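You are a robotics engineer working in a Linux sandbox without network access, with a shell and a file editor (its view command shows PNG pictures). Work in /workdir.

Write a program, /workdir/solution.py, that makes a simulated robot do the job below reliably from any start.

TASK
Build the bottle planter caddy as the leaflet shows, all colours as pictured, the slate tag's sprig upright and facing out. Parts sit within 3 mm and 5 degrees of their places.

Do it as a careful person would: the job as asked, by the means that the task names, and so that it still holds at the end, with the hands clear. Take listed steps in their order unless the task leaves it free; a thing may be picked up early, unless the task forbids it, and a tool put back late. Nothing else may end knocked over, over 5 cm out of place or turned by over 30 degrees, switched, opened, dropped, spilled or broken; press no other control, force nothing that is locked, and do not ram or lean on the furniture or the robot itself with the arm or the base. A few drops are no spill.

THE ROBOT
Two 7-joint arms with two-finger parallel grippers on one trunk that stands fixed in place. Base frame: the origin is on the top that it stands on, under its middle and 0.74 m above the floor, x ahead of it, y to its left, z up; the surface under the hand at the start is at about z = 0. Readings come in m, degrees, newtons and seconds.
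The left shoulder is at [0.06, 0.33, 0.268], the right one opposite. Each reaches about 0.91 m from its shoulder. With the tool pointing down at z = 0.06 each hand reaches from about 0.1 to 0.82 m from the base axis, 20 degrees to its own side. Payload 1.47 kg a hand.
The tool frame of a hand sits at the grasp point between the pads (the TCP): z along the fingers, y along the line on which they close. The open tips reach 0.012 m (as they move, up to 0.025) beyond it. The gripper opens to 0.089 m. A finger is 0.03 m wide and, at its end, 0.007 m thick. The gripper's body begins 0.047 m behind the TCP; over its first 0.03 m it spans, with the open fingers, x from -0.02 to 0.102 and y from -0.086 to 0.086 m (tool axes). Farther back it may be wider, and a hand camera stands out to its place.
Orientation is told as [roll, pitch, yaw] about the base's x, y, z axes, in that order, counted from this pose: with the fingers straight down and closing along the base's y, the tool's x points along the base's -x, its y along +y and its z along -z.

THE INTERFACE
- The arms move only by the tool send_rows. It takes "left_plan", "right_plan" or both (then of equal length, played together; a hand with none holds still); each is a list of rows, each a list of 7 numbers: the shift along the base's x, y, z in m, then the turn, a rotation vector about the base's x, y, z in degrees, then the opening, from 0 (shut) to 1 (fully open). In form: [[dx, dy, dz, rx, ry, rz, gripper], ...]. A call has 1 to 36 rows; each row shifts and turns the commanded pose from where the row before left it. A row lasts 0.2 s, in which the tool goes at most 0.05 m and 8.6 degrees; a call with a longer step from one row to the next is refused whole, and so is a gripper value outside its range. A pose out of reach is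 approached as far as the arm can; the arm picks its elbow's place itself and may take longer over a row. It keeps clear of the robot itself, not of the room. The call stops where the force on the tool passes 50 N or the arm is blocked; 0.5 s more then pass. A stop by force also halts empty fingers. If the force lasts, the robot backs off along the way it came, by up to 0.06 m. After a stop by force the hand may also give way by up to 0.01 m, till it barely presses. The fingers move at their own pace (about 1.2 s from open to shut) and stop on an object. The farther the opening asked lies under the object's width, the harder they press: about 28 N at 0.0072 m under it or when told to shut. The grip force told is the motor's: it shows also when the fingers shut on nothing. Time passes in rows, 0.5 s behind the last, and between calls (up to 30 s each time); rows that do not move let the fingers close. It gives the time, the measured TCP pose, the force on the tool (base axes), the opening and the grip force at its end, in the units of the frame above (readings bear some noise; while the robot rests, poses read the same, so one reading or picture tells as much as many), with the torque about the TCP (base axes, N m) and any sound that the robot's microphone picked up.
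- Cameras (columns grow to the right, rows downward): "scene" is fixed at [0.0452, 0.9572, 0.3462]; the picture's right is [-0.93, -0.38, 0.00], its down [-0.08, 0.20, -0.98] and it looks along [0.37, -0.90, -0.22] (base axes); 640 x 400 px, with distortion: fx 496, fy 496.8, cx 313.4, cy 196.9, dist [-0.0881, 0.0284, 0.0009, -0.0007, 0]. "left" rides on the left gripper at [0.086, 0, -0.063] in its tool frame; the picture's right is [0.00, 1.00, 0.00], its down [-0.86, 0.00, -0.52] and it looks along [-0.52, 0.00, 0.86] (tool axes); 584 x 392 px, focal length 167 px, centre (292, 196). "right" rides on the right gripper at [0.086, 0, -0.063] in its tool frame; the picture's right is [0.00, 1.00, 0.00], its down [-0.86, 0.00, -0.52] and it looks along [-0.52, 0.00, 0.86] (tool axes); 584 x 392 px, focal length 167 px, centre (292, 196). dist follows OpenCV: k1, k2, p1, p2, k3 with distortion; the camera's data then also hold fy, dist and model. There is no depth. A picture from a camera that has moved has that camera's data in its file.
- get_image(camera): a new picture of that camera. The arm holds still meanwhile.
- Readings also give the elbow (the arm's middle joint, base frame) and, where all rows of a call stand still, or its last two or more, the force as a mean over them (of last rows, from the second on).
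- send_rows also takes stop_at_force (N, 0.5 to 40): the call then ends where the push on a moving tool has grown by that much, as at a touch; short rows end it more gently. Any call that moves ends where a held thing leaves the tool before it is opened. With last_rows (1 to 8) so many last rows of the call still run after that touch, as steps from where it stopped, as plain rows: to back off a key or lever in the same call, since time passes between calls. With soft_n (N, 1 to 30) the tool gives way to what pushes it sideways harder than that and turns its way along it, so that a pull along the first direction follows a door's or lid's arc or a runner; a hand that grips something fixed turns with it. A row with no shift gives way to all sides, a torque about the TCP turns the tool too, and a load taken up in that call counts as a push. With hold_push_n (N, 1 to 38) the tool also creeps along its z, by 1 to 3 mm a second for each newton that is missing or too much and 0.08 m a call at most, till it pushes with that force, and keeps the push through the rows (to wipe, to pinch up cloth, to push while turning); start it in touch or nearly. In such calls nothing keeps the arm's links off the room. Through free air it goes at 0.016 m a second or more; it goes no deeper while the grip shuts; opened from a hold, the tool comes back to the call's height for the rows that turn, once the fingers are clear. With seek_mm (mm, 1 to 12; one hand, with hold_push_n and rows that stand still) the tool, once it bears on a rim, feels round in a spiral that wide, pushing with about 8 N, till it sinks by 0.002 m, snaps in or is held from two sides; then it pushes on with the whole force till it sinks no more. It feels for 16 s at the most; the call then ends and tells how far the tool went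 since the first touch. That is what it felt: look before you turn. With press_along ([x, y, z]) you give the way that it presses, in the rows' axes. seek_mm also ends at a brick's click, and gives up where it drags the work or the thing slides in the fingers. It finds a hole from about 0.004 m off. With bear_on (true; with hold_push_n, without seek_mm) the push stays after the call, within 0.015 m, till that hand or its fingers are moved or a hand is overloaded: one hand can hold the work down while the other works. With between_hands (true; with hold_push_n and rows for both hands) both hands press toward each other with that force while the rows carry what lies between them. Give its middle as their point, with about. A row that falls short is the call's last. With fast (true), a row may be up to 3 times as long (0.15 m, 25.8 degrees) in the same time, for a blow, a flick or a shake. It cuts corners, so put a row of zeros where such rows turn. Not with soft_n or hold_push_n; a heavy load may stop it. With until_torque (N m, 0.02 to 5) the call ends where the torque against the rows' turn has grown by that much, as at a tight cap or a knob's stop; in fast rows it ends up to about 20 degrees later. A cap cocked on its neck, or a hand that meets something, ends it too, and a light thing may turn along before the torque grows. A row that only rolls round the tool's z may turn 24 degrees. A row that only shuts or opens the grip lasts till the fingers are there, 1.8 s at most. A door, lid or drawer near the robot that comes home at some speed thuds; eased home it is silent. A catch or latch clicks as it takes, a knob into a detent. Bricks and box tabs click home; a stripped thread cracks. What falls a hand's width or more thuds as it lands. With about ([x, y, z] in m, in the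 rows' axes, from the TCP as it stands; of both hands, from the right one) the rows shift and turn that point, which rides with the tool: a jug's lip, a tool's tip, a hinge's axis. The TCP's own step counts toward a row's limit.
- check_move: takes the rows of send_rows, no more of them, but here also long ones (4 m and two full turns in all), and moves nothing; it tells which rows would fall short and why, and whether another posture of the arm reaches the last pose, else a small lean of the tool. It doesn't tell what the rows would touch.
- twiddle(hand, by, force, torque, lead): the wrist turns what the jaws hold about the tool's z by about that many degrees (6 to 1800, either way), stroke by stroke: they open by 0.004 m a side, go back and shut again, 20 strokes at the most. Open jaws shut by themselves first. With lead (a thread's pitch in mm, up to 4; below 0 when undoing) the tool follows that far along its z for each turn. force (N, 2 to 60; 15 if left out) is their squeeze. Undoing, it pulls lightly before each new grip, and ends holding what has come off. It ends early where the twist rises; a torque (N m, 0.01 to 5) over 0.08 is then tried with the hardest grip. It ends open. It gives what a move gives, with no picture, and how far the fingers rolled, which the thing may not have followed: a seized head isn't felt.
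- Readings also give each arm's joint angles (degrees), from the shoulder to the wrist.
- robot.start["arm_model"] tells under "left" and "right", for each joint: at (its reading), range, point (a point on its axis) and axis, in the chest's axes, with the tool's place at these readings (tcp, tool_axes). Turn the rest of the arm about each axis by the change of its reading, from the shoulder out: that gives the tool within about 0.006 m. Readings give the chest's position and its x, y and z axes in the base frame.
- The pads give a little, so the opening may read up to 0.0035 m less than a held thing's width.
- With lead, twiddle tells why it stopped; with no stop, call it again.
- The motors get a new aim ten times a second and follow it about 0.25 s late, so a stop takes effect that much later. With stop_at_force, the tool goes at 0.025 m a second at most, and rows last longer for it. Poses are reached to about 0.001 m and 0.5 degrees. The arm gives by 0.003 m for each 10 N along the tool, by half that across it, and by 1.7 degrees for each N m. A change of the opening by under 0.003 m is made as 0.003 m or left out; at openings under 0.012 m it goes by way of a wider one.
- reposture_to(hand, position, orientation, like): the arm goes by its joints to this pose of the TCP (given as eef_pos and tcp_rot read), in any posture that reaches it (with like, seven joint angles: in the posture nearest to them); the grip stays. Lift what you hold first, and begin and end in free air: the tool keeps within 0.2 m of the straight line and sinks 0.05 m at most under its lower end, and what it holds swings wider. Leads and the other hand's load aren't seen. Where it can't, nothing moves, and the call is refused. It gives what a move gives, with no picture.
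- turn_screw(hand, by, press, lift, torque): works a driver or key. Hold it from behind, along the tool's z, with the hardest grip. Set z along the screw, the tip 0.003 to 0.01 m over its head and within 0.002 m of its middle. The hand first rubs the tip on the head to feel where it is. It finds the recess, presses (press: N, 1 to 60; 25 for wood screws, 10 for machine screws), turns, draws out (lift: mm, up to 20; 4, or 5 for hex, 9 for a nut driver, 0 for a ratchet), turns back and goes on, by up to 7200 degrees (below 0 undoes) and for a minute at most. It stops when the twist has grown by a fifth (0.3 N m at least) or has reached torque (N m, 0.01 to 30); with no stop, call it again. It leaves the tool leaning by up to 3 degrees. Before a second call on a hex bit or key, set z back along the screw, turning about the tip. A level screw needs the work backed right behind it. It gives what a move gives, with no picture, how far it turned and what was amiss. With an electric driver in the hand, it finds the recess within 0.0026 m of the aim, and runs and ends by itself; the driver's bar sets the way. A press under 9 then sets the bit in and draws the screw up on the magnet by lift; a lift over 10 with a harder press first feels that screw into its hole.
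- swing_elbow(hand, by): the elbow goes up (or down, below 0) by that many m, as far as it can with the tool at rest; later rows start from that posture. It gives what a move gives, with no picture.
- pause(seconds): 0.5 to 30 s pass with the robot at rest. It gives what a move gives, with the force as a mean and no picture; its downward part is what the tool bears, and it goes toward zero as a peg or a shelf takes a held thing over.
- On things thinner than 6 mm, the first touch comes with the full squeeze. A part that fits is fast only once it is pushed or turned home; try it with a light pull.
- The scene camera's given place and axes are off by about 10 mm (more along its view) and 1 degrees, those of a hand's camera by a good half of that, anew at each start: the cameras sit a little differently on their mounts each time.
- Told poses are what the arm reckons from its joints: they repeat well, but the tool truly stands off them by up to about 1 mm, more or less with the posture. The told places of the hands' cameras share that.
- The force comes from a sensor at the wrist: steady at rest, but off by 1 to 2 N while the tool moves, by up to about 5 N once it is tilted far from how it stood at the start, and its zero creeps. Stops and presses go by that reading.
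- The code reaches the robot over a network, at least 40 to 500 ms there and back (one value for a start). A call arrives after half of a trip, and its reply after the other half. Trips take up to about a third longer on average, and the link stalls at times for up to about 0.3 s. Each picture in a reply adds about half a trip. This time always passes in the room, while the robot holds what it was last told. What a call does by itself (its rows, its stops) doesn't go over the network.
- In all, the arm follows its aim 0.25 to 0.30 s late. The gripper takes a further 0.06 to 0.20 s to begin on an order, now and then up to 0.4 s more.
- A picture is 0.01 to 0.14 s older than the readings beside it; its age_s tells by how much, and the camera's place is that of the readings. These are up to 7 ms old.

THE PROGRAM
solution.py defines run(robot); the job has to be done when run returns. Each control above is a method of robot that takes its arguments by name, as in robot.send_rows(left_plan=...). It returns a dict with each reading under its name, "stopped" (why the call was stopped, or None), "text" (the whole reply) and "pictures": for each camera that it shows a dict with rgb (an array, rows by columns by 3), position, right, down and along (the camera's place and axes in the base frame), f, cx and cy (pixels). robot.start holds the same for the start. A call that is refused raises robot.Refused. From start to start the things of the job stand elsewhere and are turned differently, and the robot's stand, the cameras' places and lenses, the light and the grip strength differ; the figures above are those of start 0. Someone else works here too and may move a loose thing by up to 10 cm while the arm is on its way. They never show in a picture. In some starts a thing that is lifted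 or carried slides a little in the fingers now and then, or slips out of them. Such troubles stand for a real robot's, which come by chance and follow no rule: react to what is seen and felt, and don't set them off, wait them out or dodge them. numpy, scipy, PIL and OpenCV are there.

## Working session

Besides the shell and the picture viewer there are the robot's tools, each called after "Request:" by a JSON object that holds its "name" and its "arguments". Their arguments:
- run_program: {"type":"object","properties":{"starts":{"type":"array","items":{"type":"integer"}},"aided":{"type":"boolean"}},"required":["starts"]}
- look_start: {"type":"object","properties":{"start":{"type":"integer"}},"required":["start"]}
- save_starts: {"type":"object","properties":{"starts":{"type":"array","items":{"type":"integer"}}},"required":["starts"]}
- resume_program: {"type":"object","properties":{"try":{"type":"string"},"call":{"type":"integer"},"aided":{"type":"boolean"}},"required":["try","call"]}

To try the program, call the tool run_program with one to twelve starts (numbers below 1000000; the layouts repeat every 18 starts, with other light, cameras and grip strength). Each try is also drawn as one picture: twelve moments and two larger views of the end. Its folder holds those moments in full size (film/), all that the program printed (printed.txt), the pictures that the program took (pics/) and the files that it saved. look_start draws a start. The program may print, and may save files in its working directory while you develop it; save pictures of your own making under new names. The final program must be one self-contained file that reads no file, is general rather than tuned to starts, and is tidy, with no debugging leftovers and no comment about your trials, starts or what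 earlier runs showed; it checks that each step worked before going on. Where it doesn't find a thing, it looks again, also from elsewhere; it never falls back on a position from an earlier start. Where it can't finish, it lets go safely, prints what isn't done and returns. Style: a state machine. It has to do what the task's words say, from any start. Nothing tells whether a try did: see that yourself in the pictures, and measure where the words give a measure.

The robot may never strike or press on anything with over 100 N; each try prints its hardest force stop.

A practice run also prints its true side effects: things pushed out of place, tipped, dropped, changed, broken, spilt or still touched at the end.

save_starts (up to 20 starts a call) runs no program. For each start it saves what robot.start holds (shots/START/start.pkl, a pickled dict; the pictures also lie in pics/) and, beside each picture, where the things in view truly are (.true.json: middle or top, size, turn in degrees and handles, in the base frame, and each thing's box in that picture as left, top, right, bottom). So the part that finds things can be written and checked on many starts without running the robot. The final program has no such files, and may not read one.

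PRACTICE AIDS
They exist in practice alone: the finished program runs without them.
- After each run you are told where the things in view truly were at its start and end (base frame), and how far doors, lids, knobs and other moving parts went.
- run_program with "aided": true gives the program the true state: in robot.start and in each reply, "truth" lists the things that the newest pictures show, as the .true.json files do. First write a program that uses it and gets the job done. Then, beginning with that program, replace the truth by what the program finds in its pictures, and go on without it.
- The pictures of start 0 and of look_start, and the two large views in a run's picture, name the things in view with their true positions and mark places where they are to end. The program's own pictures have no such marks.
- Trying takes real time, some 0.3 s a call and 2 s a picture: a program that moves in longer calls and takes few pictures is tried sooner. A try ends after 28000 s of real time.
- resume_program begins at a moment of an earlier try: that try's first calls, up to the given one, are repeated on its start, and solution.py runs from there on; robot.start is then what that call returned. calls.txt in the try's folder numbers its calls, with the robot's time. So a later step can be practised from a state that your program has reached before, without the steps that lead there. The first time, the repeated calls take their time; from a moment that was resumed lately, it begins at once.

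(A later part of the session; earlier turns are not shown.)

```bash
cd /workdir/dev && sed -n 1,300p p3_vision.py
```

```text
# ------------------------------------------------------------------------------- pictures

MOUNT_ERROR = np.r_[[6 * MM] * 3, np.radians([0.6] * 3)]
LINEAR_LIGHT = np.float32((np.arange(256) / 255) ** 2.2)


class Camera:
    """A hand camera: how it truly sits against its told place, and its colour cast."""

    def __init__(self):
        self.error = np.eye(4)
        self.cast = np.zeros(3, np.float32)


class View:
    """One picture, with the tool's pose and the fingers' opening when it was taken."""

    def __init__(self, camera, picture, tool, width):
        self.camera, self.rgb, self.tool, self.width = camera, np.uint8(picture['rgb']), tool, width
        axes = Rotation.from_matrix(np.array([picture[key] for key in ('right', 'down', 'along')]).T)
        self.told = pose(axes.as_matrix(), picture['position'])
        self.lens = np.array([[picture['f'], 0, picture['cx'] - 0.5], [0, picture['f'], picture['cy'] - 0.5], [0, 0, 1]])
        self.matched = {}
        self.load = ()

    @property
    def light(self):
        return cv2.LUT(self.rgb, LINEAR_LIGHT)

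    @property
    def smooth(self):
        return cv2.GaussianBlur(self.light, (0, 0), 0.7) + np.float32(0.002)

    @property
    def pose(self):
        return self.told @ self.camera.error

    @property
    def eye(self):
        return self.pose[:3, 3]

    def project(self, points):
        """Pixels and depths of points in the base frame."""
        scaled = apply(inverse(self.pose), points) @ self.lens.T
        return scaled[..., :2] / np.maximum(scaled[..., 2:], 0.01), scaled[..., 2]

    def homography(self, origin, across, down):
        """Maps the cells of a plane, given by its origin and two steps, to pixels."""
        return self.lens @ self.pose[:3, :3].T @ np.array([across, down, origin - self.eye]).T

    def silhouette(self, solids, frame, margin=0):
        mask = np.zeros(self.rgb.shape[:2], np.uint8)
        for solid in solids:
            pixels, depth = self.project(apply(frame, solid.corners))
            if depth.max() > 0.02:
                cv2.fillConvexPoly(mask, cv2.convexHull(np.int32(pixels * 8)), 1, shift=3)
        return cv2.dilate(mask, np.ones((2 * margin + 1,) * 2, np.uint8)) > 0

    def clear(self, blockers=()):
        """The pixels that neither the gripper, its load nor one of the given parts covers."""
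        covered = self.silhouette(fingers(self.width) + HAND_BODY[:1], self.tool, 3)
        for part in (*self.load, *blockers):
            covered |= self.silhouette(part.shape.solids, part.pose, 2)
        return ~covered

    def table_light(self):
        """The log colours of the brighter pixels that lie where the table is."""
        grid = np.mgrid[0.04:0.5:0.01, -0.35:0.35:0.01, 0:1].reshape(3, -1).T + (0, self.eye[1], 0)
        pixels = self.project(grid)[0]
        colours = np.log(sample(self.smooth, pixels[sample(self.clear(), pixels)]))
        return colours[colours[:, 1] >= np.percentile(colours[:, 1], 55)] if len(colours) else np.zeros((1, 3))

    def likeness(self, colour):
        """How well each pixel matches one of COLOURS, from 0 to 1."""
        if colour not in self.matched:
            self.matched = dict([*self.matched.items()][-1:] + [(colour, self.match(colour))])
        return self.matched[colour]

    def match(self, colour):
        path, half_width, (darkest, brightest) = COLOURS[colour]
        light = self.smooth * np.exp(-self.camera.cast - max(float(np.median(self.table_light()[:, 1])), -1.6))
        peak = np.maximum(np.maximum(light[..., 0], light[..., 1]), light[..., 2])
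        red, green, blue = cv2.split(np.log(light + 0.15 * peak[..., None]))
        stray = np.inf
        for (u0, v0), (u1, v1) in zip(path, path[1:]):
            u, v, du, dv = red - green - u0, blue - green - v0, u1 - u0, v1 - v0
            along = np.clip((u * du + v * dv) / (du * du + dv * dv), 0, 1)
            stray = np.minimum(stray, ((u - along * du) ** 2 + (v - along * dv) ** 2) / half_width ** 2)
        stray += ((np.log(peak) - np.clip(np.log(peak), darkest, brightest)) / 0.3) ** 2
        return 1 / (1 + stray * stray * stray)


def sample(image, pixels):
    """The image's values at the nearest pixels; zero outside it."""
    columns, rows = np.rint(pixels).astype(int).T
    inside = (columns >= 0) & (columns < image.shape[1]) & (rows >= 0) & (rows < image.shape[0])
    values = np.zeros((len(pixels), *image.shape[2:]), image.dtype)
    values[inside] = image[rows[inside], columns[inside]]
    return values


def warp(image, homography, size):
    """Resamples a picture on a plane.  What lies behind the camera comes out as zero."""
    result = cv2.warpPerspective(image, homography, size, flags=cv2.WARP_INVERSE_MAP | cv2.INTER_LINEAR)
    a, b, c = homography[2]
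    result[a * np.arange(size[0]) + c < -b * np.arange(size[1])[:, None]] = 0
    return result


def balance_colour(camera, views):
    """Takes the camera's colour cast from the table, which is nearly white."""
    casts = []
    for view in views:
        colours = view.table_light()
        colours = colours[colours.max(1) < -0.05]
        if len(colours) > 50:
            casts.append(np.median(colours - colours[:, 1:2], axis=0))
    if casts:
        camera.cast = np.median(casts, axis=0).astype(np.float32)


def table_features(view):
    """Distinct spots in a picture that is redrawn as from above: their places, rays and looks."""
    sift, cell, cells = cv2.SIFT_create(900, contrastThreshold=0.015, enable_precise_upscale=True), 2 * MM, 440
    corner = view.eye[:2] - cells * cell / 2
    plane = view.homography(np.r_[corner, 0], (cell, 0, 0), (0, cell, 0))
    free = cv2.erode(np.uint8(view.clear()), np.ones((15, 15)), borderValue=0)
    grey = warp(cv2.cvtColor(view.rgb, cv2.COLOR_RGB2GRAY), plane, (cells, cells))
    keys = list({key.pt: key for key in sift.detect(grey, warp(free, plane, (cells, cells)))}.values())
    for key in keys:
        key.angle = 0
    keys, looks = sift.compute(grey, keys)
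    spots = np.array([(*key.pt, 1) for key in keys]).reshape(-1, 3)
    return corner + cell * spots[:, :2], unit(spots @ (inverse(view.lens) @ plane).T), looks


def calibrate_on_features(camera, views):
    """Finds the camera's mounting error at which the rays to matching features meet."""
    matches = []
    for (one, (places, rays, looks)), (other, (other_places, other_rays, other_looks)) in itertools.combinations(
            [(view, table_features(view)) for view in views], 2):
        baseline = (other.eye - one.eye)[:2]
        if np.linalg.norm(baseline) < 0.4 and min(len(places), len(other_places)) > 10:
            parallax = places[:, None] - other_places
            lengthwise = np.clip(parallax @ baseline / (baseline @ baseline + 1e-9), 0, 0.5)
            plausible = np.linalg.norm(parallax - lengthwise[..., None] * baseline, axis=2) < 0.035
            matches += [(one.told, other.told, rays[pair[0].queryIdx], other_rays[pair[0].trainIdx])
                        for pair in cv2.BFMatcher().knnMatch(looks, other_looks, k=2, mask=np.uint8(plausible))
                        if len(pair) == 2 and pair[0].distance < min(0.6 * pair[1].distance, 200)]
    if len(matches) < 50:
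        return
    first, second, first_rays, second_rays = map(np.array, zip(*matches))

    def misses(error, tolerance):
        a, b = first @ nudge(error), second @ nudge(error)
        ray_a, ray_b = np.einsum('nij,nj->ni', a[:, :3, :3], first_rays), np.einsum('nij,nj->ni', b[:, :3, :3], second_rays)
        normal_a, normal_b = (np.cross(b[:, :3, 3] - a[:, :3, 3], ray) for ray in (ray_a, ray_b))
        pixels = views[0].lens[0, 0] * np.sum(normal_a * ray_b, 1) / np.sqrt(np.sum(normal_a ** 2 + normal_b ** 2, 1))
        return np.r_[pixels / np.hypot(pixels, tolerance), error / MOUNT_ERROR]

    error = np.zeros(6)
    for tolerance in (5, 2, 1, 0.5):
        error = least_squares(misses, error, x_scale=0.01, args=(tolerance,)).x
    camera.error = nudge(error)


# ------------------------------------------------------------------------- finding a part

CELL = 3 * MM
LEAST_MERIT = 0.06
OVERTURNS = {kind: shift(0, 0, height * MM) @ turn('y', 180) for kind, height in ((CUP, 70), (TAG, 50), (BOARD, 185), (HANDLE, 14))}
# Poses that colour alone does not tell apart, by the kind of part and whether it is upright.
DOUBTS = {(BASE, True): [shift(0, 16 * MM, 0) @ turn('z', 180)], (BOARD, True): [turn('z', -20), turn('z', 20)],
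          (BOARD, False): [OVERTURNS[BOARD]], (CUP, False): [OVERTURNS[CUP]]}


class Area:
    """A grid of square cells on the table; rows run along x and columns along y."""

    def __init__(self, low, high, cell=CELL):
        self.low, self.cell = np.array(low, float), cell
        self.counts = tuple(int(n) for n in np.ceil((np.array(high) - self.low) / cell))
        self.x, self.y = self.low[:, None, None] + np.indices(self.counts) * cell

    def picture(self, view, image, height):
        plane = view.homography(np.r_[self.low, height], (0, self.cell, 0), (self.cell, 0, 0))
        return warp(image, plane, self.counts[::-1])

    def points(self, height):
        return np.dstack([self.x, self.y, np.full(self.counts, height)])


class ColourCloud:
    """For each place in an area, the share of the views that show a given colour there."""

    def __init__(self, views, colour, area, blockers=()):
        self.area, self.layers, self.sources = area, {}, []
        for view in views:
            away = np.hypot(area.x - view.eye[0], area.y - view.eye[1]) / view.eye[2]
            if away.min() < 1:
                clear = np.float32(view.clear(blockers))
                self.sources.append((view, np.dstack([view.likeness(colour) * clear, clear]),
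                                     np.float32(np.exp(-(away / 0.7) ** 2))[..., None]))

    def layer(self, height):
        key = round(height / (2 * MM))
        if key not in self.layers:
            total = np.zeros((*self.area.counts, 2), np.float32)
            for view, image, weight in self.sources:
                total += self.area.picture(view, image, key * 2 * MM) * weight
            self.layers[key] = (total[..., 0] / (total[..., 1] + 0.05)) ** 2
        return self.layers[key]


def stencil(kind, frame, height):
    """A kernel for one level of a posed part: positive inside it and negative just outside."""
    reach = np.ceil((kind.shape.size + 15 * MM) / CELL) * CELL
    points = apply(inverse(frame), Area((-reach, -reach), (reach + CELL / 2,) * 2).points(height))
    distance = kind.shape.distance(points)
    inside, outside = distance < 0.5 * MM, (distance > 4 * MM) & (distance < 13 * MM)
    if kind is BASE:
        holes = np.any([np.hypot(points[..., 0] - x, points[..., 1] - y) < 26 * MM for x, y in POCKETS], axis=0)
        inside, outside = inside & ~holes, outside | holes
    return np.float32(inside / max(inside.sum(), 1) - outside / max(outside.sum(), 1))


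def proposals(kind, cloud):
    """The poses, best first, at which the part's shape matches the colour cloud."""
    found = []
    for rest in kind.rests:
        heights = apply(rest, kind.shape.corners)[:, 2]
        top, tall = heights.max() - MM, np.ptp(heights)
        upright = abs(rest[2, 2]) > 0.99
        levels = ([top] if tall < 0.04 or upright and kind in (CUP, NECK) else top - tall * np.array([0.15, 0.35, 0.55]))
        step = 360 if kind.round and upright else 4 if kind.shape.size > 0.12 else 12
        best, best_yaw = np.full(cloud.area.counts, -1.0), np.zeros(cloud.area.counts)
        for yaw in range(0, 180 if len(kind.twins) == 2 and upright else 360, step):
            frame = turn('z', yaw) @ rest
            score = np.mean([cv2.filter2D(cloud.layer(z), -1, stencil(kind, frame, z), borderType=cv2.BORDER_CONSTANT)
                             for z in levels], axis=0)
            best_yaw[score > best] = yaw
            best = np.maximum(best, score)
        peaks = np.argwhere((best == ndimage.maximum_filter(best, 13)) & (best > 0.06))
        for cell in sorted(map(tuple, peaks), key=lambda cell: -best[cell])[:4]:
            found.append((best[cell], shift(cloud.area.x[cell], cloud.area.y[cell], 0) @ turn('z', best_yaw[cell]) @ rest))
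    return [frame for _, frame in sorted(found, key=lambda item: -item[0])]


def jolts(shape, random, count, size):
    """Random small motions about a shape's middle, each of which moves its ends by about that size."""
    levers = np.maximum(np.roll(shape.extent, 1), np.roll(shape.extent, 2)) / 2
    shifts, turns = random.normal(size=(2, count, 3)) * size
    return shift(*shape.middle) @ stack(Rotation.from_rotvec(0.7 * turns / levers), 0.7 * shifts) @ shift(*-shape.middle)


def tumbled_proposals(part, views, area, known):
    """Poses of any tilt and height at which the part's shape matches the colours: random ones, improved by trial."""
    shape, random = part.shape, np.random.default_rng(0)
    heights = np.arange(0, 0.2 + shape.size / 2, 4 * MM)
    clouds = [ColourCloud(views, colour, area, [other for other in known if other.colour == colour])
              for colour in [part.colour] + ['pot'] * (part.kind is PLANT)]
    own, *pot = (np.pad(np.dstack([cloud.layer(z) for z in heights]), 1) for cloud in clouds)
    volumes = np.array([np.maximum(own, pot[0] / 2), pot[0], np.maximum(own, pot[0])] if pot else [own, own])
    volumes[:-1, :, :, 0] = -1
    cell = np.array([area.cell, area.cell, heights[1]])
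    corner = np.r_[area.low, 0] - cell
    points, normals = shape.surface(120 if shape.size > 0.1 else 70)
    in_pot = np.int32((points[:, 2] < POT_HEIGHT) & (part.kind is PLANT))

    def read(volume, places):
        x, y, z = np.moveaxis(np.clip(np.rint((places - corner) / cell).astype(int), 0, np.array(own.shape) - 1), -1, 0)
        return volumes[volume, x, y, z]

    def score(frames):
        sideways = 1.05 - (frames[:, 2, :3] @ normals.T) ** 2
        return (read(in_pot, apply(frames, points - 1.5 * MM * normals)).mean(1)
                - np.average(read(-1, apply(frames, points + 7 * MM * normals)), axis=1, weights=sideways))

    nearness = np.pad(np.exp(-np.hypot(area.x - area.x.mean(), area.y - area.y.mean()) / (np.ptp(area.y) / 5)), 1)
    odds = np.maximum(volumes[-1] - ndimage.uniform_filter(volumes[-1], (31, 31, 1)), 0) ** 1.5 * nearness[..., None] + 1e-12
    seeds = np.array(np.unravel_index(random.choice(odds.size, 2500, p=odds.ravel() / odds.sum()), odds.shape)).T
    frames = stack(Rotation.random(len(seeds), random), corner + seeds * cell) @ shift(*-shape.middle)
    scores = score(frames)
    for size in np.geomspace(12 * MM + shape.size / 8, 2 * MM, 100):
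        trials = frames @ jolts(shape, random, len(frames), size)
        results = score(trials)
        frames[results > scores] = trials[results > scores]
        scores = np.maximum(scores, results)
    marks = apply(frames, shape.middle + np.diag(shape.extent / 2 * ((0, 0, 1) if part.kind.round else 1)))
    found = []
    while len(found) < 24 and scores.max() > 0:
        best = scores.argmax()
        apart = np.linalg.norm(marks - marks[best], axis=2)
        scores *= np.where(apart.max(1) < 13 * MM, 0, np.where(apart.mean(1) < 1.5 * shape.size, 0.9, 1))
        if not any(overlap(part, frames[best], other) for other in known):
            found.append(frames[best])
    return found


# ------------------------------------------------------------------------ measuring a part
```

```bash
cd /workdir/dev && sed -n 300,600p p3_vision.py; cat p4_scene.py
```

```text
# ------------------------------------------------------------------------ measuring a part

def edge_equations(view, clear, shape, frame, window):
    """Looks for each model edge in the picture, within a window across it.

    Returns the edge points, how many pixels each moves across its edge for a shift of the point,
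    how many pixels the edge that was found lies off, and how distinct it is (0 to 1).
    """
    samples = shape.outline(apply(inverse(frame), view.eye[None])[0])
    points, tangents = apply(frame, samples[:, :3]), samples[:, 3:] @ frame[:3, :3].T
    pixels, depth = view.project(points)
    seen = sample(clear, pixels) & (depth > 0.03) & (angle_between(tangents, points - view.eye) % 170 > 10)
    heights = apply(frame, shape.corners)[:, 2]
    if frame[2, 2] > 0.9 and heights.min() > 8 * MM and heights.max() > BASE_TOP + 20 * MM:
        seen &= points[:, 2] > BASE_TOP
    points, tangents, pixels, depth = points[seen], tangents[seen], pixels[seen], depth[seen]
    if not len(points):
        return np.zeros((0, 3)), np.zeros((0, 3)), np.zeros(0), np.zeros(0)
    along = unit(view.project(points + 0.1 * MM * tangents)[0] - pixels)
    across = np.c_[-along[:, 1], along[:, 0]]
    slopes = np.stack([np.sum((view.project(points + 0.01 * MM * axis)[0] - pixels) * across, 1)
                       for axis in np.eye(3)], 1) / (0.01 * MM)
    reach = np.clip(window * np.linalg.norm(slopes, axis=1), 1.2, 14)[:, None]
    offsets = np.arange(-np.ceil(reach.max()) - 2, np.ceil(reach.max()) + 2.1, 0.25)
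    probes, light = pixels[:, None] + offsets[:, None] * across[:, None], view.light
    profile = sum(cv2.remap(light, np.float32(probes + side * along[:, None]), None, cv2.INTER_CUBIC,
                            borderMode=cv2.BORDER_REPLICATE) for side in (-1, 0, 1)) / 3
    steep = np.linalg.norm(ndimage.gaussian_filter1d(profile, 2.2, axis=1, order=1), axis=2)
    contrast = 4 * steep / (np.linalg.norm(ndimage.gaussian_filter1d(profile, 4, axis=1), axis=2) + 0.03)
    distinct = contrast ** 2 / (contrast ** 2 + 0.1 ** 2)
    peak = (steep >= np.roll(steep, 1, 1)) & (steep >= np.roll(steep, -1, 1)) & (np.abs(offsets) <= reach)
    merit = peak * distinct * np.exp(-0.5 * (offsets / reach) ** 2)
    rows, best = np.arange(len(points)), np.clip(merit.argmax(1), 1, len(offsets) - 2)
    before, at, after = (steep[rows, best + i] for i in (-1, 0, 1))
    found = offsets[best] + 0.125 * (before - after) / np.minimum(before - 2 * at + after, -1e-9)
    return points, slopes, found, np.where(merit.max(1) > 0, distinct[rows, best], 0)


def fit(shape, frame, views, spread, window=5 * MM, blockers=(), about=None, cameras=()):
    """Refines a pose until the shape's edges lie on those in the pictures.

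    spread tells how far the pose may plausibly be off: three shifts (mm) and three turns (degrees)
    in the frame `about`, by default a level one in the shape's middle.  The mounts of the listed
    cameras are refined too.
    Returns the pose and the share of the edge samples that the pictures confirm (NaN if too few show).
    """
    if about is None:
        about = shift(*apply(frame, shape.middle[None])[0]) @ turn('z', np.degrees(np.arctan2(frame[1, 0], frame[0, 0])))
    axes, pivot = about[:3, :3], about[:3, 3]
    stiffness = np.concatenate([np.multiply(spread, [MM] * 3 + [np.pi / 180] * 3)] + [MOUNT_ERROR / 2] * len(cameras)) ** -2
    moved, support = np.zeros(len(stiffness)), 0.0
    clears = [view.clear([part for part in blockers if hides(part, view, shape, frame)]) for view in views]
    for width in np.r_[np.geomspace(window, 0.7 * MM, 5), 0.7 * MM]:
        jacobians, misses, weights, scales = [], [], [], []
        for view, clear in zip(views, clears):
            points, slopes, found, distinct = edge_equations(view, clear, shape, frame, width)
            blocks = [slopes @ axes, np.cross(points - pivot, slopes) @ axes]
            for camera in cameras:
                own = -view.pose[:3, :3] * (view.camera is camera)
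                blocks += [slopes @ own, np.cross(points - view.eye, slopes) @ own]
            jacobians.append(np.hstack(blocks))
            misses.append(found)
            weights.append(distinct)
            scales.append(np.maximum(0.3, 0.3 * width * np.linalg.norm(slopes, axis=1)))
        if sum(map(len, misses)) < max(12, len(shape.edges) // 10):
            return frame, np.nan
        jacobian, miss, weight, tolerance = map(np.concatenate, (jacobians, misses, weights, scales))
        step = np.zeros(len(stiffness))
        for attempt in range(6):
            loose = tolerance * (3 if attempt < 2 else 1)
            trust = weight / (loose ** 2 + (miss - jacobian @ step) ** 2) / 6
            step = np.linalg.solve(jacobian.T @ (trust[:, None] * jacobian) + np.diag(stiffness),
                                   jacobian.T @ (trust * miss) - stiffness * moved)
        moved += step
        frame = shift(*pivot) @ nudge(np.r_[axes @ step[:3], axes @ step[3:6]]) @ shift(*-pivot) @ frame
        pivot = pivot + axes @ step[:3]
        for i, camera in enumerate(cameras, 1):
            camera.error = camera.error @ nudge(step[6 * i:6 * i + 6])
        support = np.mean(weight * (np.abs(miss - jacobian @ step) < 0.7))
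    return frame, support


def hides(part, view, shape, frame):
    """Whether the part lies between the camera and some of the shape."""
    if part.pose is None:
        return False
    targets = apply(frame, shape.skin[::7])
    steps = np.arange(0.01, 0.25, 0.008)[:, None, None]
    rays = targets + steps * unit(view.eye - targets)
    return part.shape.distance(apply(inverse(part.pose), rays)).min() < 0


def colour_match(part, frame, views, blockers=()):
    """The share of the part's colour inside its silhouette, less that just outside it."""
    sums = np.zeros((2, 2))
    for view in views:
        clear = view.clear([other for other in blockers if hides(other, view, part.shape, frame)])
        inside = view.silhouette(part.shape.solids, frame)
        band = view.silhouette(part.shape.solids, frame, 5) & ~view.silhouette(part.shape.solids, frame, 1)
        likeness = view.likeness(part.colour)
        if part.kind is PLANT:
            pot, leaves = (view.silhouette(solids, frame) for solids in (part.shape.solids[:1], part.shape.solids[1:]))
            pot &= ~leaves | (apply(inverse(frame), view.eye[None])[0, 2] < POT_HEIGHT)
            likeness = np.maximum(likeness * ~pot, view.likeness('pot') * (pot | ~inside))
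        sums += [(likeness[mask & clear].sum(), np.sum(mask & clear)) for mask in (inside, band)]
    shares = sums[:, 0] / np.maximum(sums[:, 1], 30)
    return shares[0] - 0.7 * shares[1]


def best_views(views, point, count):
    """The views that show a point from nearest by."""
    showing = [view for view in views if view.project(point[None])[1][0] > 0.03
               and sample(view.clear(), view.project(point[None])[0])[0]]
    return sorted(showing, key=lambda view: np.linalg.norm(view.eye - point))[:count]


# ------------------------------------------------------------------ telling the parts apart

PROOF = {CUP: 0.55, NECK: 0.88, PLANT: 0.16, TAG: 0.95, BOARD: 0.7, HANDLE: 0.75}


def measure(part, frame, views, blockers=(), reach=8, askew=False):
    """Fits a loose part near a pose.  Returns how well the pictures bear it out, and the pose."""
    blockers = [other for other in blockers if not (other.seated and depths(part, frame, other).max() > 2 * MM)]
    spread = (reach,) * 6 if askew else (reach, reach, 5, 12, 5, reach) if part.kind is HANDLE else (reach, reach, 1, 0.5, 0.5, reach)
    frame, support = fit(part.shape, frame, views, spread, blockers=blockers)
    return np.nan_to_num(support) * colour_match(part, frame, views, blockers), frame


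def misfit(part, frame, goal):
    """How far the part's farthest point is from where it would be at the goal."""
    points = part.shape.corners * (0, 0, 1) if part.kind.round else part.shape.corners
    return np.linalg.norm(apply(frame, points) - apply(goal @ part.kind.twins, points), axis=-1).max(1).min()


def depths(part, frame, other, scale=1.0):
    """How deep the points on the part's surface lie within the other's outline, with the part shrunk to a scale."""
    points = part.shape.middle + scale * (part.shape.skin - part.shape.middle)
    return -other.shape.distance(apply(inverse(other.pose) @ frame, points))


def overlap(part, frame, other):
    """Whether the part would take up the other's room.

    What is built already has hollows, in which it may sit, and a loose part may have been pushed aside by it.
    """
    allowed = 0 if other.kind is part.kind else 0.85 if other.seated else 0.4 * (part.fallen and other.colour != part.colour)
    return np.mean(depths(part, frame, other, 0.6) > 0) > allowed


def merit_of(sighting):
    return sighting[0]


def resting_sightings(part, cloud, views, known):
    """Merits and poses for a part that lies in one of its usual ways."""
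    sightings = []
    for frame in proposals(part.kind, cloud)[:10]:
        near = best_views(views, apply(frame, part.shape.middle[None])[0], 6)
        doubts = [np.eye(4), *DOUBTS.get((part.kind, frame[2, 2] > 0.9), ())]
        best = max((measure(part, frame @ doubt, near, known) for doubt in doubts), key=merit_of)
        sightings.append(measure(part, best[1], near, known) if best[0] > LEAST_MERIT else best)
    return sightings


def tumbled_sightings(part, views, guesses, known):
    """Merits and poses for a part that may lie in any way, near one of the guesses."""
    def tried(frame):
        near = best_views(views, apply(frame, part.shape.middle[None])[0], 6)
        return max((measure(part, frame @ end, near, known, askew=True) for end in ends), key=merit_of)

    ends = [np.eye(4), OVERTURNS[part.kind]] if part.kind in (CUP, BOARD) else [np.eye(4)]
    sightings = [tried(frame) for frame in guesses]
    for jolt in jolts(part.shape, np.random.default_rng(0), 20, 8 * MM) if sightings else ():
        sightings.append(tried(max(sightings, key=merit_of)[1] @ jolt))
    return [(merit, frame @ OVERTURNS[HANDLE] if part.kind is HANDLE and frame[2, 2] < 0 else frame) for merit, frame in sightings]


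def locate(missing, views, area, known):
    """Gives each missing part the best place in the area that no other part has taken."""
    candidates = []
    for colour in dict.fromkeys(part.colour for part in missing):
        cloud = ColourCloud(views, colour, area, known)
        for part in {part.kind: part for part in missing if part.colour == colour}.values():
            candidates += [(*sighting, part) for sighting in resting_sightings(part, cloud, views, known)]
    known = list(known)
    for merit, frame, example in sorted(candidates, key=merit_of, reverse=True):
        alike = [part for part in missing if (part.kind, part.colour) == (example.kind, example.colour) and part.pose is None]
        if alike and merit > LEAST_MERIT and not any(overlap(example, frame, other) for other in known):
            alike[0].pose, alike[0].merit = frame, merit
            known.append(alike[0])


def relocate(part, views, area, known):
    """Gives a lost part its best pose in the area, if any is convincing.  The usual ways of lying are favoured."""
    cloud = ColourCloud(views, part.colour, area, known)
    sightings = sorted([(*sighting, False) for sighting in resting_sightings(part, cloud, views, known)], key=merit_of)
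    if part.kind is not BASE:
        guesses = tumbled_proposals(part, views, area, known) + [frame for _, frame, _ in sightings[-1:]]
        sightings += [(0.8 * merit, frame, True) for merit, frame in tumbled_sightings(part, views, guesses, known)]
    sightings = [sighting for sighting in sightings if not any(overlap(part, sighting[1], other) for other in known)]
    print('  relocate', part.name, round(part.merit, 2), [(round(float(m), 2), np.int32(apply(f, part.shape.middle[None])[0] * 1000).tolist(), round(angle_between(UP, f[:3, 2])), a) for a in (False, True) for m, f, _ in sorted([s for s in sightings if s[2] == a], key=merit_of)[-1:]])
    merit, part.pose, part.askew = max([(max(LEAST_MERIT, 0.33 * part.merit), None, part.askew), *sightings], key=merit_of)
    part.merit = part.merit or merit


def turn_to_sprig(frame, view):
    """The tag's pose with the sprig upright on its front.  If none shows, the front is the hidden face."""
    reverse = turn('z', 180)
    frame = frame @ OVERTURNS[TAG] if frame[2, 2] < -0.5 else frame
    frame = frame @ reverse if (view.eye - frame[:3, 3]) @ frame[:3, 1] > 0 else frame
    poses = [frame] if frame[2, 2] > 0.9 and frame[2, 3] > 5 * MM else [frame, frame @ OVERTURNS[TAG]]
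    upper_face = np.mgrid[-16:17, -2.5:-2:1, 28:45].reshape(3, -1).T * MM
    shades = [np.log(sample(view.smooth, view.project(apply(option, upper_face))[0]).mean(1) + 1e-3) for option in poses]
    contrasts = np.ptp(np.percentile(shades, (15, 85), axis=1), axis=0)
    return poses[contrasts.argmax()] if contrasts.max() > 0.5 else frame @ reverse


def confirmed(part, goal, views):
    """Whether the pictures show the part at its goal.  A succulent has few edges and is told by its colour."""
    frame, support = fit(part.shape, goal, views, (2, 2, 1, 3, 3, 1))
    colour = colour_match(part, goal, views)
    print('  check', part.name, len(views), round(1000 * misfit(part, frame, goal), 1), round(support, 2), round(colour, 2))
    return colour + support * (part.kind is not PLANT) > PROOF[part.kind] and misfit(part, frame, goal) < 6 * MM


# ---------------------------------------------------------------------- everything else

def back_edge(views):
    """How far ahead the bench meets the wall: the line along it at which the colour changes most in all views."""
    area, steps = Area((0.61, -0.7), (0.95, 1.0)), 0
    for view in views:
        shades = area.picture(view, np.log(view.smooth), 0)
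        usable = (area.picture(view, np.float32(view.clear()), 0) > 0.99) & (np.hypot(area.x - view.eye[0], area.y - view.eye[1]) < 0.5)
        steps += np.sum((shades[2:] - shades[:-2]) * (usable[2:] & usable[:-2])[..., None], axis=1)
    return area.x[np.linalg.norm(steps, axis=1).argmax() + 1, 0]


def stereo_points(one, other, masks):
    """The points that two views agree on, where the pictures show some texture."""
    baseline, focal, size, farthest = other.eye - one.eye, 150.0, 480, 0.5
    across = unit(baseline)
    down = unit(np.cross(-UP, across))
    axes = np.array([across, down, np.cross(across, down)]).T
    lens = np.array([[focal, 0, size / 2], [0, focal, size / 2], [0, 0, 1]])
    greys, frees = [], []
    for view, mask in zip((one, other), masks):
        mapping = view.lens @ view.pose[:3, :3].T @ axes @ inverse(lens)
        shade = warp(np.log(view.smooth.mean(2) + 0.01), mapping, (size, size))
        frees.append(cv2.erode(warp(np.uint8(mask), mapping, (size, size)), np.ones((5, 5))) > 0)
        greys.append(shade)
    span = focal * np.linalg.norm(baseline)
    least, count = int(span / farthest), 16 * int(np.ceil(span * (1 / 0.13 - 1 / farthest) / 16))
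    padded = [np.pad(np.uint8(np.clip(180 + 50 * (grey - np.median(grey[free])), 0, 255)), ((0, 0), (least + count, 0)))
              for grey, free in zip(greys, frees)]
    matcher = cv2.StereoSGBM_create(least, count, 5, P1=200, P2=1200, disp12MaxDiff=1, preFilterCap=20,
                                    uniquenessRatio=15, speckleWindowSize=60, speckleRange=1, mode=cv2.STEREO_SGBM_MODE_HH4)
    disparity = matcher.compute(*padded)[:, least + count:] / 16
    textured = cv2.blur(np.abs(cv2.Sobel(greys[0], cv2.CV_32F, 1, 0)), (3, 3)) > 0.25
    rows, columns = np.nonzero((disparity > least) & frees[0] & textured)
    disparity = disparity[rows, columns]
    shared = sample(frees[1], np.c_[columns - disparity, rows])
    rays = np.c_[columns, rows, np.ones(len(rows))] @ (axes @ inverse(lens)).T
    return (one.eye + rays * (span / disparity)[:, None])[shared]


def height_map(views, area, parts):
    """The height of whatever stands in each cell besides the parts, where several pairs of views agree on it."""
    votes = np.zeros((*area.counts, int(0.33 / area.cell)), np.uint8)
    masks = {view: view.clear(parts) for view in views}
    for one, other in itertools.combinations(views, 2):
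        if 0.05 < np.linalg.norm(one.eye - other.eye) < 0.2:
            points = stereo_points(one, other, (masks[one], masks[other]))
            cells = np.rint((points - (*area.low, 0)) / area.cell).astype(int)
            hit = np.zeros(votes.shape, bool)
            hit[tuple(cells[np.all((cells >= 0) & (cells < votes.shape), axis=1)].T)] = True
            votes += hit
    solid = votes >= 2
    solid[..., :3] = False
    lumps = ndimage.label(ndimage.binary_dilation(solid))[0]
    least_cells = np.maximum(25, 3 * np.nonzero(solid)[2])  # a small lump high in the air is a false match
    solid &= np.bincount(lumps[solid], 1 / least_cells, lumps.max() + 1)[lumps] >= 1
    density = ndimage.gaussian_filter(np.float32(votes), 0.7)
    solid &= density > 0.55 * ndimage.maximum_filter(density, 5)
    return np.max(solid * np.arange(solid.shape[2]), axis=2) * area.cell


# ------------------------------------------------------------------------------ the scene

BENCH = (-0.03, -0.55), (0.72, 1.0)
ARM_FOOT_RADIUS = 66 * MM
TALLEST_LOOSE = 85 * MM


class Scene:
    """Everything that the hands must keep clear of: the parts, the robot's trunk and feet, and a map of the rest."""

    def __init__(self, parts, feet):
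        self.parts, self.feet = parts, feet
        self.area = Area((-0.15, -0.75), (0.8, 1.1), 6 * MM)
        self.gaps = np.ones((1, 1, 1), np.float32)
        self.wall = np.inf
        self.trunk = Part('trunk', TRUNK, None)
        self.trunk.pose = np.eye(4)

    def known(self, *besides):
        return [part for part in (*self.parts, self.trunk) if part.pose is not None and part not in besides]

    def ceiling(self):
        """The height of the tallest thing that may stand where it is not expected."""
        adrift = [part.top() for part in self.known() if part.seated and self.parts[0].pose is None]
        fallen = [min(2 * part.shape.size + BASE_TOP, 0.25) for part in self.parts[1:] if part.pose is None and part.last_seen is not None]
        return max([TALLEST_LOOSE, *adrift, *fallen])

    def map_the_rest(self, views):
        self.wall = back_edge(views) - 5 * MM
        heights = height_map(views, self.area, self.known())
        for x, y in self.feet:
            heights[np.hypot(self.area.x - x, self.area.y - y) < 0.11] = 0
        heights = np.maximum(heights, ndimage.maximum_filter(heights * (heights > 0.15), 5))
        empty = np.arange(0.5, 75) * self.area.cell > heights[..., None]
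        outside, inside = (ndimage.distance_transform_edt(cells) for cells in (empty, ~empty))
        self.gaps = np.float32(outside - np.maximum(inside - 1.5, 0)) * self.area.cell

    def gap(self, points, *besides):
        """How far each point is from the nearest obstacle, up to 5 cm.

        The map blurs things, so only their cores count as solid.  The table and the arms' feet are
        known exactly, so a gap to them counts fivefold.
        """
        flat = points.reshape(-1, 3)
        gap = ndimage.map_coordinates(self.gaps, (flat - (*self.area.low, 0)).T / self.area.cell, order=1, mode='nearest')
        gap = np.minimum(np.minimum(gap, 0.05), np.minimum(5 * flat[:, 2], self.wall - flat[:, 0]))
        for x, y in self.feet:
            gap = np.minimum(gap, 5 * np.maximum(np.hypot(flat[:, 0] - x, flat[:, 1] - y) - ARM_FOOT_RADIUS, flat[:, 2] - 0.2))
        for part in self.known(*besides):
            corners = apply(part.pose, part.shape.corners)
            near = np.arange(len(flat))
            for axis in (2, 1, 0):
                values = flat[near, axis]
                near = near[(values > corners[:, axis].min() - 0.05) & (values < corners[:, axis].max() + 0.05)]
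            gap[near] = np.minimum(gap[near], part.shape.distance(apply(inverse(part.pose), flat[near])) - MM)
        return gap.reshape(points.shape[:-1])
```

```bash
cd /workdir/dev && cat p5_arm.py p6_plan.py
```

```text
# -------------------------------------------------------------------------------- the arm

class Trouble(Exception):
    """A step did not go as planned."""


def resample(poses, length, degrees):
    """Evenly spaced poses along a path, without its first pose."""
    poses = np.array(poses)
    rotations = Rotation.from_matrix(poses[:, :3, :3])
    efforts = np.maximum(np.linalg.norm(np.diff(poses[:, :3, 3], axis=0), axis=1) / length,
                         np.degrees((rotations[1:] * rotations[:-1].inv()).magnitude()) / degrees)
    marks = np.r_[0, np.cumsum(efforts + 1e-9)]
    wanted = np.linspace(0, marks[-1], int(np.ceil(marks[-1])) + 1)[1:]
    return stack(Slerp(marks, rotations)(wanted), np.array([np.interp(wanted, marks, axis) for axis in poses[:, :3, 3].T]).T)


class Arm:
    """One arm.  Its stations are polar: radius and azimuth about its foot, height, the tool's
    spin against the azimuth (0 to 360 spans the wrist's range) and two angles of lean."""

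    SHORTEST, LONGEST = 0.097, 0.635
    UPPER_ARM, FOREARM, CRANK = 0.298, 0.351, 12.75

    def __init__(self, robot, name):
        self.robot, self.name, self.side = robot, name, 1 if name == 'left' else -1
        self.shoulder = np.add(robot.start['arm_model'][name]['point'][0], robot.start['chest position'])
        self.camera = Camera()
        self.opening = FULL_OPENING
        self.refused = []
        self.read(robot.start)

    def read(self, reply):
        self.pose = shift(*reply[f'{self.name}_eef_pos']) @ turn('xyz', reply[f'{self.name}_tcp_rot']) @ TOOL_DOWN
        self.width = reply[f'{self.name}_grip_width']
        self.force = np.array(reply[f'{self.name}_ft_force'])
        self.joints = np.array(reply[f'{self.name}_joint angles'])

    # Geometry

    def stations(self, poses, spin_near=180):
        offset = poses[:, :2, 3] - self.shoulder[:2]
        azimuth = np.degrees(np.arctan2(offset[:, 1], offset[:, 0]))
        local = Rotation.from_rotvec(np.outer(-azimuth, UP), degrees=True).as_matrix() @ (poses @ TOOL_DOWN)[:, :3, :3]
        lean = unit(np.cross(UP, local[:, :, 2])) * angle_between(UP, local[:, :, 2])[:, None]
        spun = Rotation.from_rotvec(-lean, degrees=True).as_matrix() @ local
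        spin = (np.degrees(np.arctan2(spun[:, 1, 0], spun[:, 0, 0])) - spin_near + 180) % 360 + spin_near - 180
        return np.c_[np.linalg.norm(offset, axis=1), azimuth, poses[:, 2, 3], spin, lean[:, :2]]

    def poses(self, stations):
        radius, azimuth, height, spin, *lean = np.array(stations, float).T
        swing, tilt, roll = (Rotation.from_rotvec(vectors, degrees=True) for vectors in
                             (np.outer(azimuth, UP), np.c_[lean[0], lean[1], 0 * spin], np.outer(spin, UP)))
        return stack(swing * tilt * roll, swing.apply(np.c_[radius, 0 * radius, height]) + (*self.shoulder[:2], 0)) @ TOOL_DOWN

    @property
    def station(self):
        return self.stations(self.pose[None], 180 + self.side * self.joints[6])[0]

    def wrists(self, poses):
        """Where the wrist's middle lies for these tool poses, with the elbow upright."""
        along = poses[:, :3, 2]
        flange = poses[:, :3, 3] - 0.247 * along
        inward = unit((self.shoulder - poses[:, :3, 3]) * (1, 1, 0))
        return flange + 0.076 * unit(inward - along * np.sum(inward * along, 1, keepdims=True))

    def bends(self, poses):
        """How far the tool points down from the axis of the forearm.  Near zero the wrist flips over."""
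        offset = self.wrists(poses) - self.shoulder
        stretch, along = np.linalg.norm(offset, axis=1), poses[:, :3, 2]
        cosine = (stretch ** 2 + self.FOREARM ** 2 - self.UPPER_ARM ** 2) / (2 * stretch * self.FOREARM)
        forearm = np.arccos(np.minimum(cosine, 1)) - np.arcsin(offset[:, 2] / stretch)
        return np.degrees(np.arctan2(-along[:, 2], np.sum(along * unit(offset * (1, 1, 0)), 1)) - forearm) - self.CRANK

    def within_reach(self, poses):
        """The poses, drawn in toward the shoulder where the arm is too short for them."""
        offset = self.wrists(poses) - self.shoulder
        excess = np.hypot(offset[:, 0], offset[:, 1]) - np.sqrt(np.maximum(self.LONGEST ** 2 - offset[:, 2] ** 2, 0))
        drawn = poses.copy()
        drawn[:, :3, 3] -= np.maximum(excess, 0)[:, None] * unit(offset * (1, 1, 0))
        return drawn

    def dislike(self, poses):
        """A cost, up to 10 for each failure, for poses like those at which the arm has failed."""
        costs = np.zeros(len(poses))
        for refused in self.refused:
            apart = (np.sum((poses[:, :2, 3] - refused[:2, 3]) ** 2, axis=1) / 0.08 ** 2
                     + np.sum((poses[:, :3, :3] - refused[:3, :3]) ** 2, axis=(1, 2)) / 0.3)
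            costs += 2 * np.exp(-apart) + 8 * np.exp(-25 * apart)
        return costs

    def sweep(self, start, end):
        """Closely spaced poses between two stations."""
        span = np.abs(np.subtract(end, start))
        count = int(max(span / (0.015, 2.5, 0.015, 6, 4, 4))) + 2
        return self.within_reach(self.poses(np.linspace(start, end, count)))

    # Motion

    def rows(self, poses):
        steps = [difference(before, after) for before, after in zip([self.pose, *poses], poses)]
        return [[*map(float, np.r_[step[:3], np.degrees(step[3:])]), float(self.opening / FULL_OPENING)] for step in steps]

    def shortfall(self, legs):
        """Asks the robot whether it could follow these legs from where it is.  Returns the pose at which not, if any."""
        poses = np.concatenate([resample(leg, 0.15, 35) for leg in legs])[:36]
        rows = np.array(self.rows(poses))
        allowed = (np.cumsum(np.linalg.norm(rows[:, :3], axis=1)) < 3.9) & (np.cumsum(np.linalg.norm(rows[:, 3:6], axis=1)) < 700)
        text = self.robot.check_move(**{f'{self.name}_plan': rows[allowed].tolist()})['text']
        short = re.search(r'short: rows? (\d+)', text)
        return short and poses[int(short.group(1)) - 1]

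    def can_follow(self, legs):
        """Whether the robot could follow these legs.  Remembers where not."""
        short = self.shortfall(legs)
        self.refused += [] if short is None else [short]
        return short is None

    def send(self, path, step, **options):
        """Follows a path from the present pose.  Returns why the robot stopped, if it did."""
        rows = self.rows(resample([self.pose, *path], step, 7))
        for first in range(0, len(rows), 36):
            reply = self.robot.send_rows(**{f'{self.name}_plan': rows[first:first + 36]}, **options)
            self.read(reply)
            if reply['stopped']:
                return reply['stopped']
        return None

    def move(self, path, step=40 * MM, retreat=False):
        """Follows a path to its end.  With retreat, an arm that gets stuck goes back the way it came."""
        stopped = self.send(path, step)
        if stopped and 'left the tool' in stopped:
            raise Trouble('it has left the fingers')
        miss = difference(self.pose, path[-1])
        if stopped or np.linalg.norm(miss[:3]) > 6 * MM or np.linalg.norm(miss[3:]) > np.radians(3):
            self.refused.append(path[-1])
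            if retreat and not stopped:
                self.send(path[np.linalg.norm(path - self.pose, axis=(1, 2)).argmin()::-1], step)
            raise Trouble(f'the {self.name} hand did not arrive ({stopped or "out of reach"})')

    def follow(self, legs, step=40 * MM):
        for leg in legs:
            self.move(leg, step, retreat=True)
            self.straighten()

    def swing_to(self, station):
        self.follow([self.sweep(self.station, station)])

    def reposture(self, tool, like):
        """Goes by the joints to a pose, in the posture nearest to the given one.  Tells whether the robot agreed."""
        orientation = Rotation.from_matrix((tool @ TOOL_DOWN)[:3, :3]).as_euler('xyz', degrees=True)
        try:
            self.read(self.robot.reposture_to(hand=self.name, position=tool[:3, 3].tolist(),
                                              orientation=orientation.tolist(), like=[*map(float, like)]))
        except self.robot.Refused:
            return False
        return True

    def straighten(self):
        """Brings the elbow back into the arm's upright plane, in steps so small that the tool hardly stirs."""
        for _ in range(8):
            x, y, _ = self.wrists(self.pose[None])[0] - self.shoulder
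            like, before = self.joints.copy(), self.joints[2]
            like[[0, 2]] += np.clip(np.array([-self.side * np.degrees(np.arctan2(y, x)), 0]) - like[[0, 2]], -25, 25)
            if abs(before) < 18 or not self.reposture(self.pose, like) or abs(self.joints[2] - before) < 1:
                break

    def untangle(self):
        """If the arm has got into an odd posture, takes it high over the bench and into a plain one."""
        if abs(self.joints[2]) > 45 or abs(self.joints[4]) > 130 or self.joints[5] < 0:
            self.send([lifted(self.pose, max(0.35 - self.pose[2, 3], MM))], 20 * MM)
            azimuth = self.side * np.clip(self.side * self.station[1], -45, 90)
            self.reposture(self.poses([(0.33, azimuth, 0.42, 180, 0, 0)])[0], (-self.side * azimuth, -20, 0, 100, 0, 100, 0))

    def settle(self, goal, point=np.eye(4), tolerance=0.35 * MM):
        """Corrects the pose, short of any touch, until a point that rides with the tool is where the goal puts it."""
        for _ in range(4):
            miss = difference(self.pose @ point, goal @ point)
            if np.linalg.norm(miss[:2]) < tolerance and abs(miss[2]) < 1.5 * MM and np.linalg.norm(miss[3:]) < np.radians(0.4):
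                break
            overshoot = 0.35 * miss[:3] * (np.linalg.norm(miss[:2]) < 1.2 * MM)
            if self.send([shift(*-overshoot) @ goal], 4 * MM, stop_at_force=5):
                break

    def press(self, force):
        """Pushes straight down for a while, and gives way to the sides."""
        self.read(self.robot.send_rows(**{f'{self.name}_plan': self.rows([self.pose] * 12)},
                                       hold_push_n=force, press_along=[0, 0, -1], soft_n=1))

    def open_to(self, opening):
        self.opening = float(np.clip(opening, 0, FULL_OPENING))
        self.send([self.pose], MM)

    def look(self):
        picture = self.robot.get_image(camera=self.name)['pictures'][self.name]
        return View(self.camera, picture, self.pose, self.width)


# ------------------------------------------------------------------------------- planning

BITE = 10 * MM
RELEASE_PLAY = 9 * MM
TRAVEL_GAP = 22 * MM
AWKWARD = 8


class Grip:
    """A way to hold a part: the tool's pose in the part's frame and the fingers' opening before they shut."""

    def __init__(self, hold, lean, play):
        self.tool = hold.frame @ turn('y', lean) @ TOOL_DOWN @ shift(0, 0, BITE - tip_reach(hold.width))
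        self.middle, self.width, self.opening = hold.frame[:3, 3], hold.width, min(hold.width + 2 * play, FULL_OPENING)
        self.cost = hold.cost + 0.5 * (play < 5 * MM)


@functools.lru_cache(maxsize=None)
def grips(kind):
    """The grips at which only the pads touch the part."""
    every = [Grip(hold, lean, play) for hold in kind.holds for lean in hold.leans for play in (8 * MM, 3.5 * MM)]
    return [grip for grip in every if kind.shape.distance(apply(grip.tool, BODY_SKIN)).min() > 8 * MM
            and (kind is BASE or kind.shape.distance(apply(grip.tool, hand_skin(grip.width))).min() > -2 * MM)]


def pose_costs(scene, arm, tools, opening, *besides):
    """How awkward each tool pose is for the arm; infinite where it is out of reach or not clear."""
    stations, wrists = arm.stations(tools), arm.wrists(tools)
    lean, stretch = np.hypot(*stations[:, 4:].T), np.linalg.norm(wrists - arm.shoulder, axis=1)
    bend = arm.bends(tools) + np.abs(stations[:, 4])
    to_other = np.minimum(*(np.hypot(x - arm.shoulder[0], y + arm.shoulder[1]) for x, y, _ in (tools[:, :3, 3].T, wrists.T)))
    possible = ((lean < 55) & (np.abs(tools[:, 2, 1]) < 0.6) & (np.abs(stations[:, 1]) < 130) & (bend > -20)
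                & (stretch > arm.SHORTEST) & (stretch < arm.LONGEST) & (to_other > 0.18))
    points = apply(tools, hand_skin(opening))
    gaps = np.zeros(points.shape[:2])
    gaps[possible] = scene.gap(points[possible], *besides)
    least = np.minimum(gaps.min(1), scene.gap(wrists, *besides) - 0.03)
    excesses = (lean / 30, (np.abs(stations[:, 3] - 180) - 140) / 35, (stretch - 0.58) / 0.05, (0.2 - stretch) / 0.05,
                (10 - bend) / 10, (0.32 - to_other) / 0.1, (15 * MM - least) / (7 * MM),
                (points[..., 0].max(1) + 0.04 - scene.wall) / (8 * MM))
    costs = np.sum(np.maximum(excesses, 0) ** 2, axis=0) + 10 * np.mean(np.maximum(1 - gaps / 0.03, 0), axis=1)
    costs += np.sum(np.maximum(1 - gaps / (5 * MM), 0), axis=1) + arm.dislike(tools)
    return np.where(possible & (least >= 0), costs, np.inf)


class Transfer:
    """One way to bring a part to its goal: the arm, the grip, and which twins of the part are taken and set down."""

    def __init__(self, cost, arm, grip, taken, placed):
        self.cost, self.arm, self.grip, self.taken, self.placed = cost, arm, grip, taken, placed


def transfers(scene, arms, part, start, goal):
    """The best transfer for each arm and grip, cheapest first."""
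    found, twins = [], part.kind.twins
    for arm, grip in itertools.product(arms, grips(part.kind)):
        picks, places = start @ twins @ grip.tool, goal @ twins @ grip.tool
        if max(picks[:, 2, 2].min(), places[:, 2, 2].min()) > -0.57:
            continue
        pick_costs = pose_costs(scene, arm, picks, grip.opening, part) + 20 * (picks[:, 2, 1] * part.kind.round) ** 2
        if np.isinf(pick_costs).all():
            continue
        pick_spins, place_spins = arm.stations(picks)[:, 3], arm.stations(places)[:, 3]
        costs = ((pick_costs + np.abs(pick_spins - arm.station[3]) / 500)[:, None] + np.abs(pick_spins[:, None] - place_spins) / 500
                 + pose_costs(scene, arm, places, grip.width + RELEASE_PLAY, part))
        taken, placed = np.unravel_index(costs.argmin(), costs.shape)
        if np.isfinite(costs.min()):
            found.append(Transfer(costs.min() + grip.cost + 0.5 * (arm is not arms[0]), arm, grip, twins[taken], twins[placed]))
    return sorted(found, key=lambda transfer: transfer.cost)


def routes(scene, arm, start, goal, skin, *besides):
    """Clear ways between two stations, as legs up, across and down: first such as keep their height, then lower ones."""
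    level = max(start[2], goal[2])
    for heights in (np.arange(level, max(level + 0.01, 0.51), 0.02), np.arange(0.13, level - 0.02, 0.02)):
        for height in heights:
            found = False
            for radius in ((start[0] + goal[0]) / 2, 0.33, 0.45):
                corners = np.array([start, start, (start + goal) / 2, goal, goal])
                corners[1:4, 2], corners[2, 0] = height, radius
                up, first, second, down = (arm.sweep(a, b) for a, b in zip(corners, corners[1:]))
                across = np.concatenate([first, second])
                points = apply(across, skin)
                if (points[..., 2].min() > scene.ceiling() + 10 * MM and scene.gap(points, *besides).min() > TRAVEL_GAP
                        and scene.gap(arm.wrists(across), *besides).min() > 0.049
                        and all(scene.gap(apply(leg, skin), *besides).min() > -3 * MM for leg in (up[1:], down[:-1]))):
                    found = True
                    yield [leg for leg in (up, across, down) if np.ptp(leg, axis=0).max() > MM]
            if found:
                break


def vacant_places(scene, part):
    """Poses at which the part could be put down: in its rack, where it lies, or where a round part stood at first."""
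    origins = [other for other in scene.parts[1:] if other.origin is not None]
    places = [other.origin for other in origins if other.kind is part.kind and other.origin[2, 3] > 4 * MM]
    spots = [part.middle()] + [other.origin[:3, 3] for other in origins if other.kind.round and other.origin[2, 3] < 4 * MM]
    for x, y, _ in sorted(spots, key=lambda spot: np.linalg.norm(spot - part.middle())):
        for perch in part.kind.perches:
            upright = perch[2, 2] > 0.99
            for yaw in range(0, 360 // len(part.kind.twins) if upright else 360, 45):
                place = shift(x, y, 0) @ turn('z', yaw) @ perch
                points = apply(place, part.shape.skin)
                if scene.gap(np.maximum(points, (-np.inf, -np.inf, 10 * MM)), part).min() > 15 * MM:
                    places.append(place)
    return [place for place in places if misfit(part, part.pose, place) > 10 * MM
            and not any(overlap(part, place, other) for other in scene.known(part))]


def halfway_place(scene, arms, part, goal):
    """A place at which to put the part down and take it anew; None if it is better brought straight to its goal.

    A succulent can swivel between the pads, so it goes to its seat only from standing on the table.
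    """
    def cost(start, end):
        if part.kind is PLANT and end is goal and (start[2, 2] < 0.99 or start[2, 3] > 2 * RACK_FLOOR):
            return np.inf
        return min([option.cost for option in transfers(scene, arms, part, start, end)] + [np.inf])

    best, least = None, cost(part.pose, goal)
    for tried, place in enumerate(vacant_places(scene, part) if least > AWKWARD * (1 if part.tries else 3) else ()):
        if least < 1.5 * AWKWARD + tried / 4:
            break
        first = cost(part.pose, place) + 4
        if first < least:
            total = first + min(cost(place, goal), 25 + angle_between(UP, place[:3, 2]) / 10)
            best, least = (place, total) if total < least else (best, least)
    return best


def better_place_for_base(scene, arms, parts):
    """A place near by to which to slide the base, if the tag or the handle can hardly be fitted where it lies."""
    base = parts[0]

    def outlook(frame):
        future = copy.copy(scene)
        future.parts = [copy.copy(part) for part in parts]
        future.parts[0].pose, costs = frame, [0]
        for part in future.parts[1:]:
            if part.kind in (TAG, HANDLE) and part.pose is not None:
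                costs.append(min([option.cost for option in transfers(future, arms, part, part.pose, frame @ part.seat)] + [30]))
            part.pose = frame @ part.seat
        return sum(costs)

    present = outlook(base.pose)
    if present < AWKWARD:
        return None
    upper = base.shape.skin[base.shape.skin[:, 2] > BASE_FLOOR]
    options = [(present - 2, None)]
    for (x, y), yaw in itertools.product([(0, 0), *circle(0, 0, 0, 45 * MM, 12)[:, :2]], (0, -14, 14, -27, 27)):
        frame = base.pose @ shift(x, y, 0) @ turn('z', yaw)
        if scene.gap(apply(frame, upper), base).min() > 10 * MM:
            options.append((outlook(frame) + abs(yaw) / 25, frame))
    return min(options, key=lambda option: option[0])[1]
```

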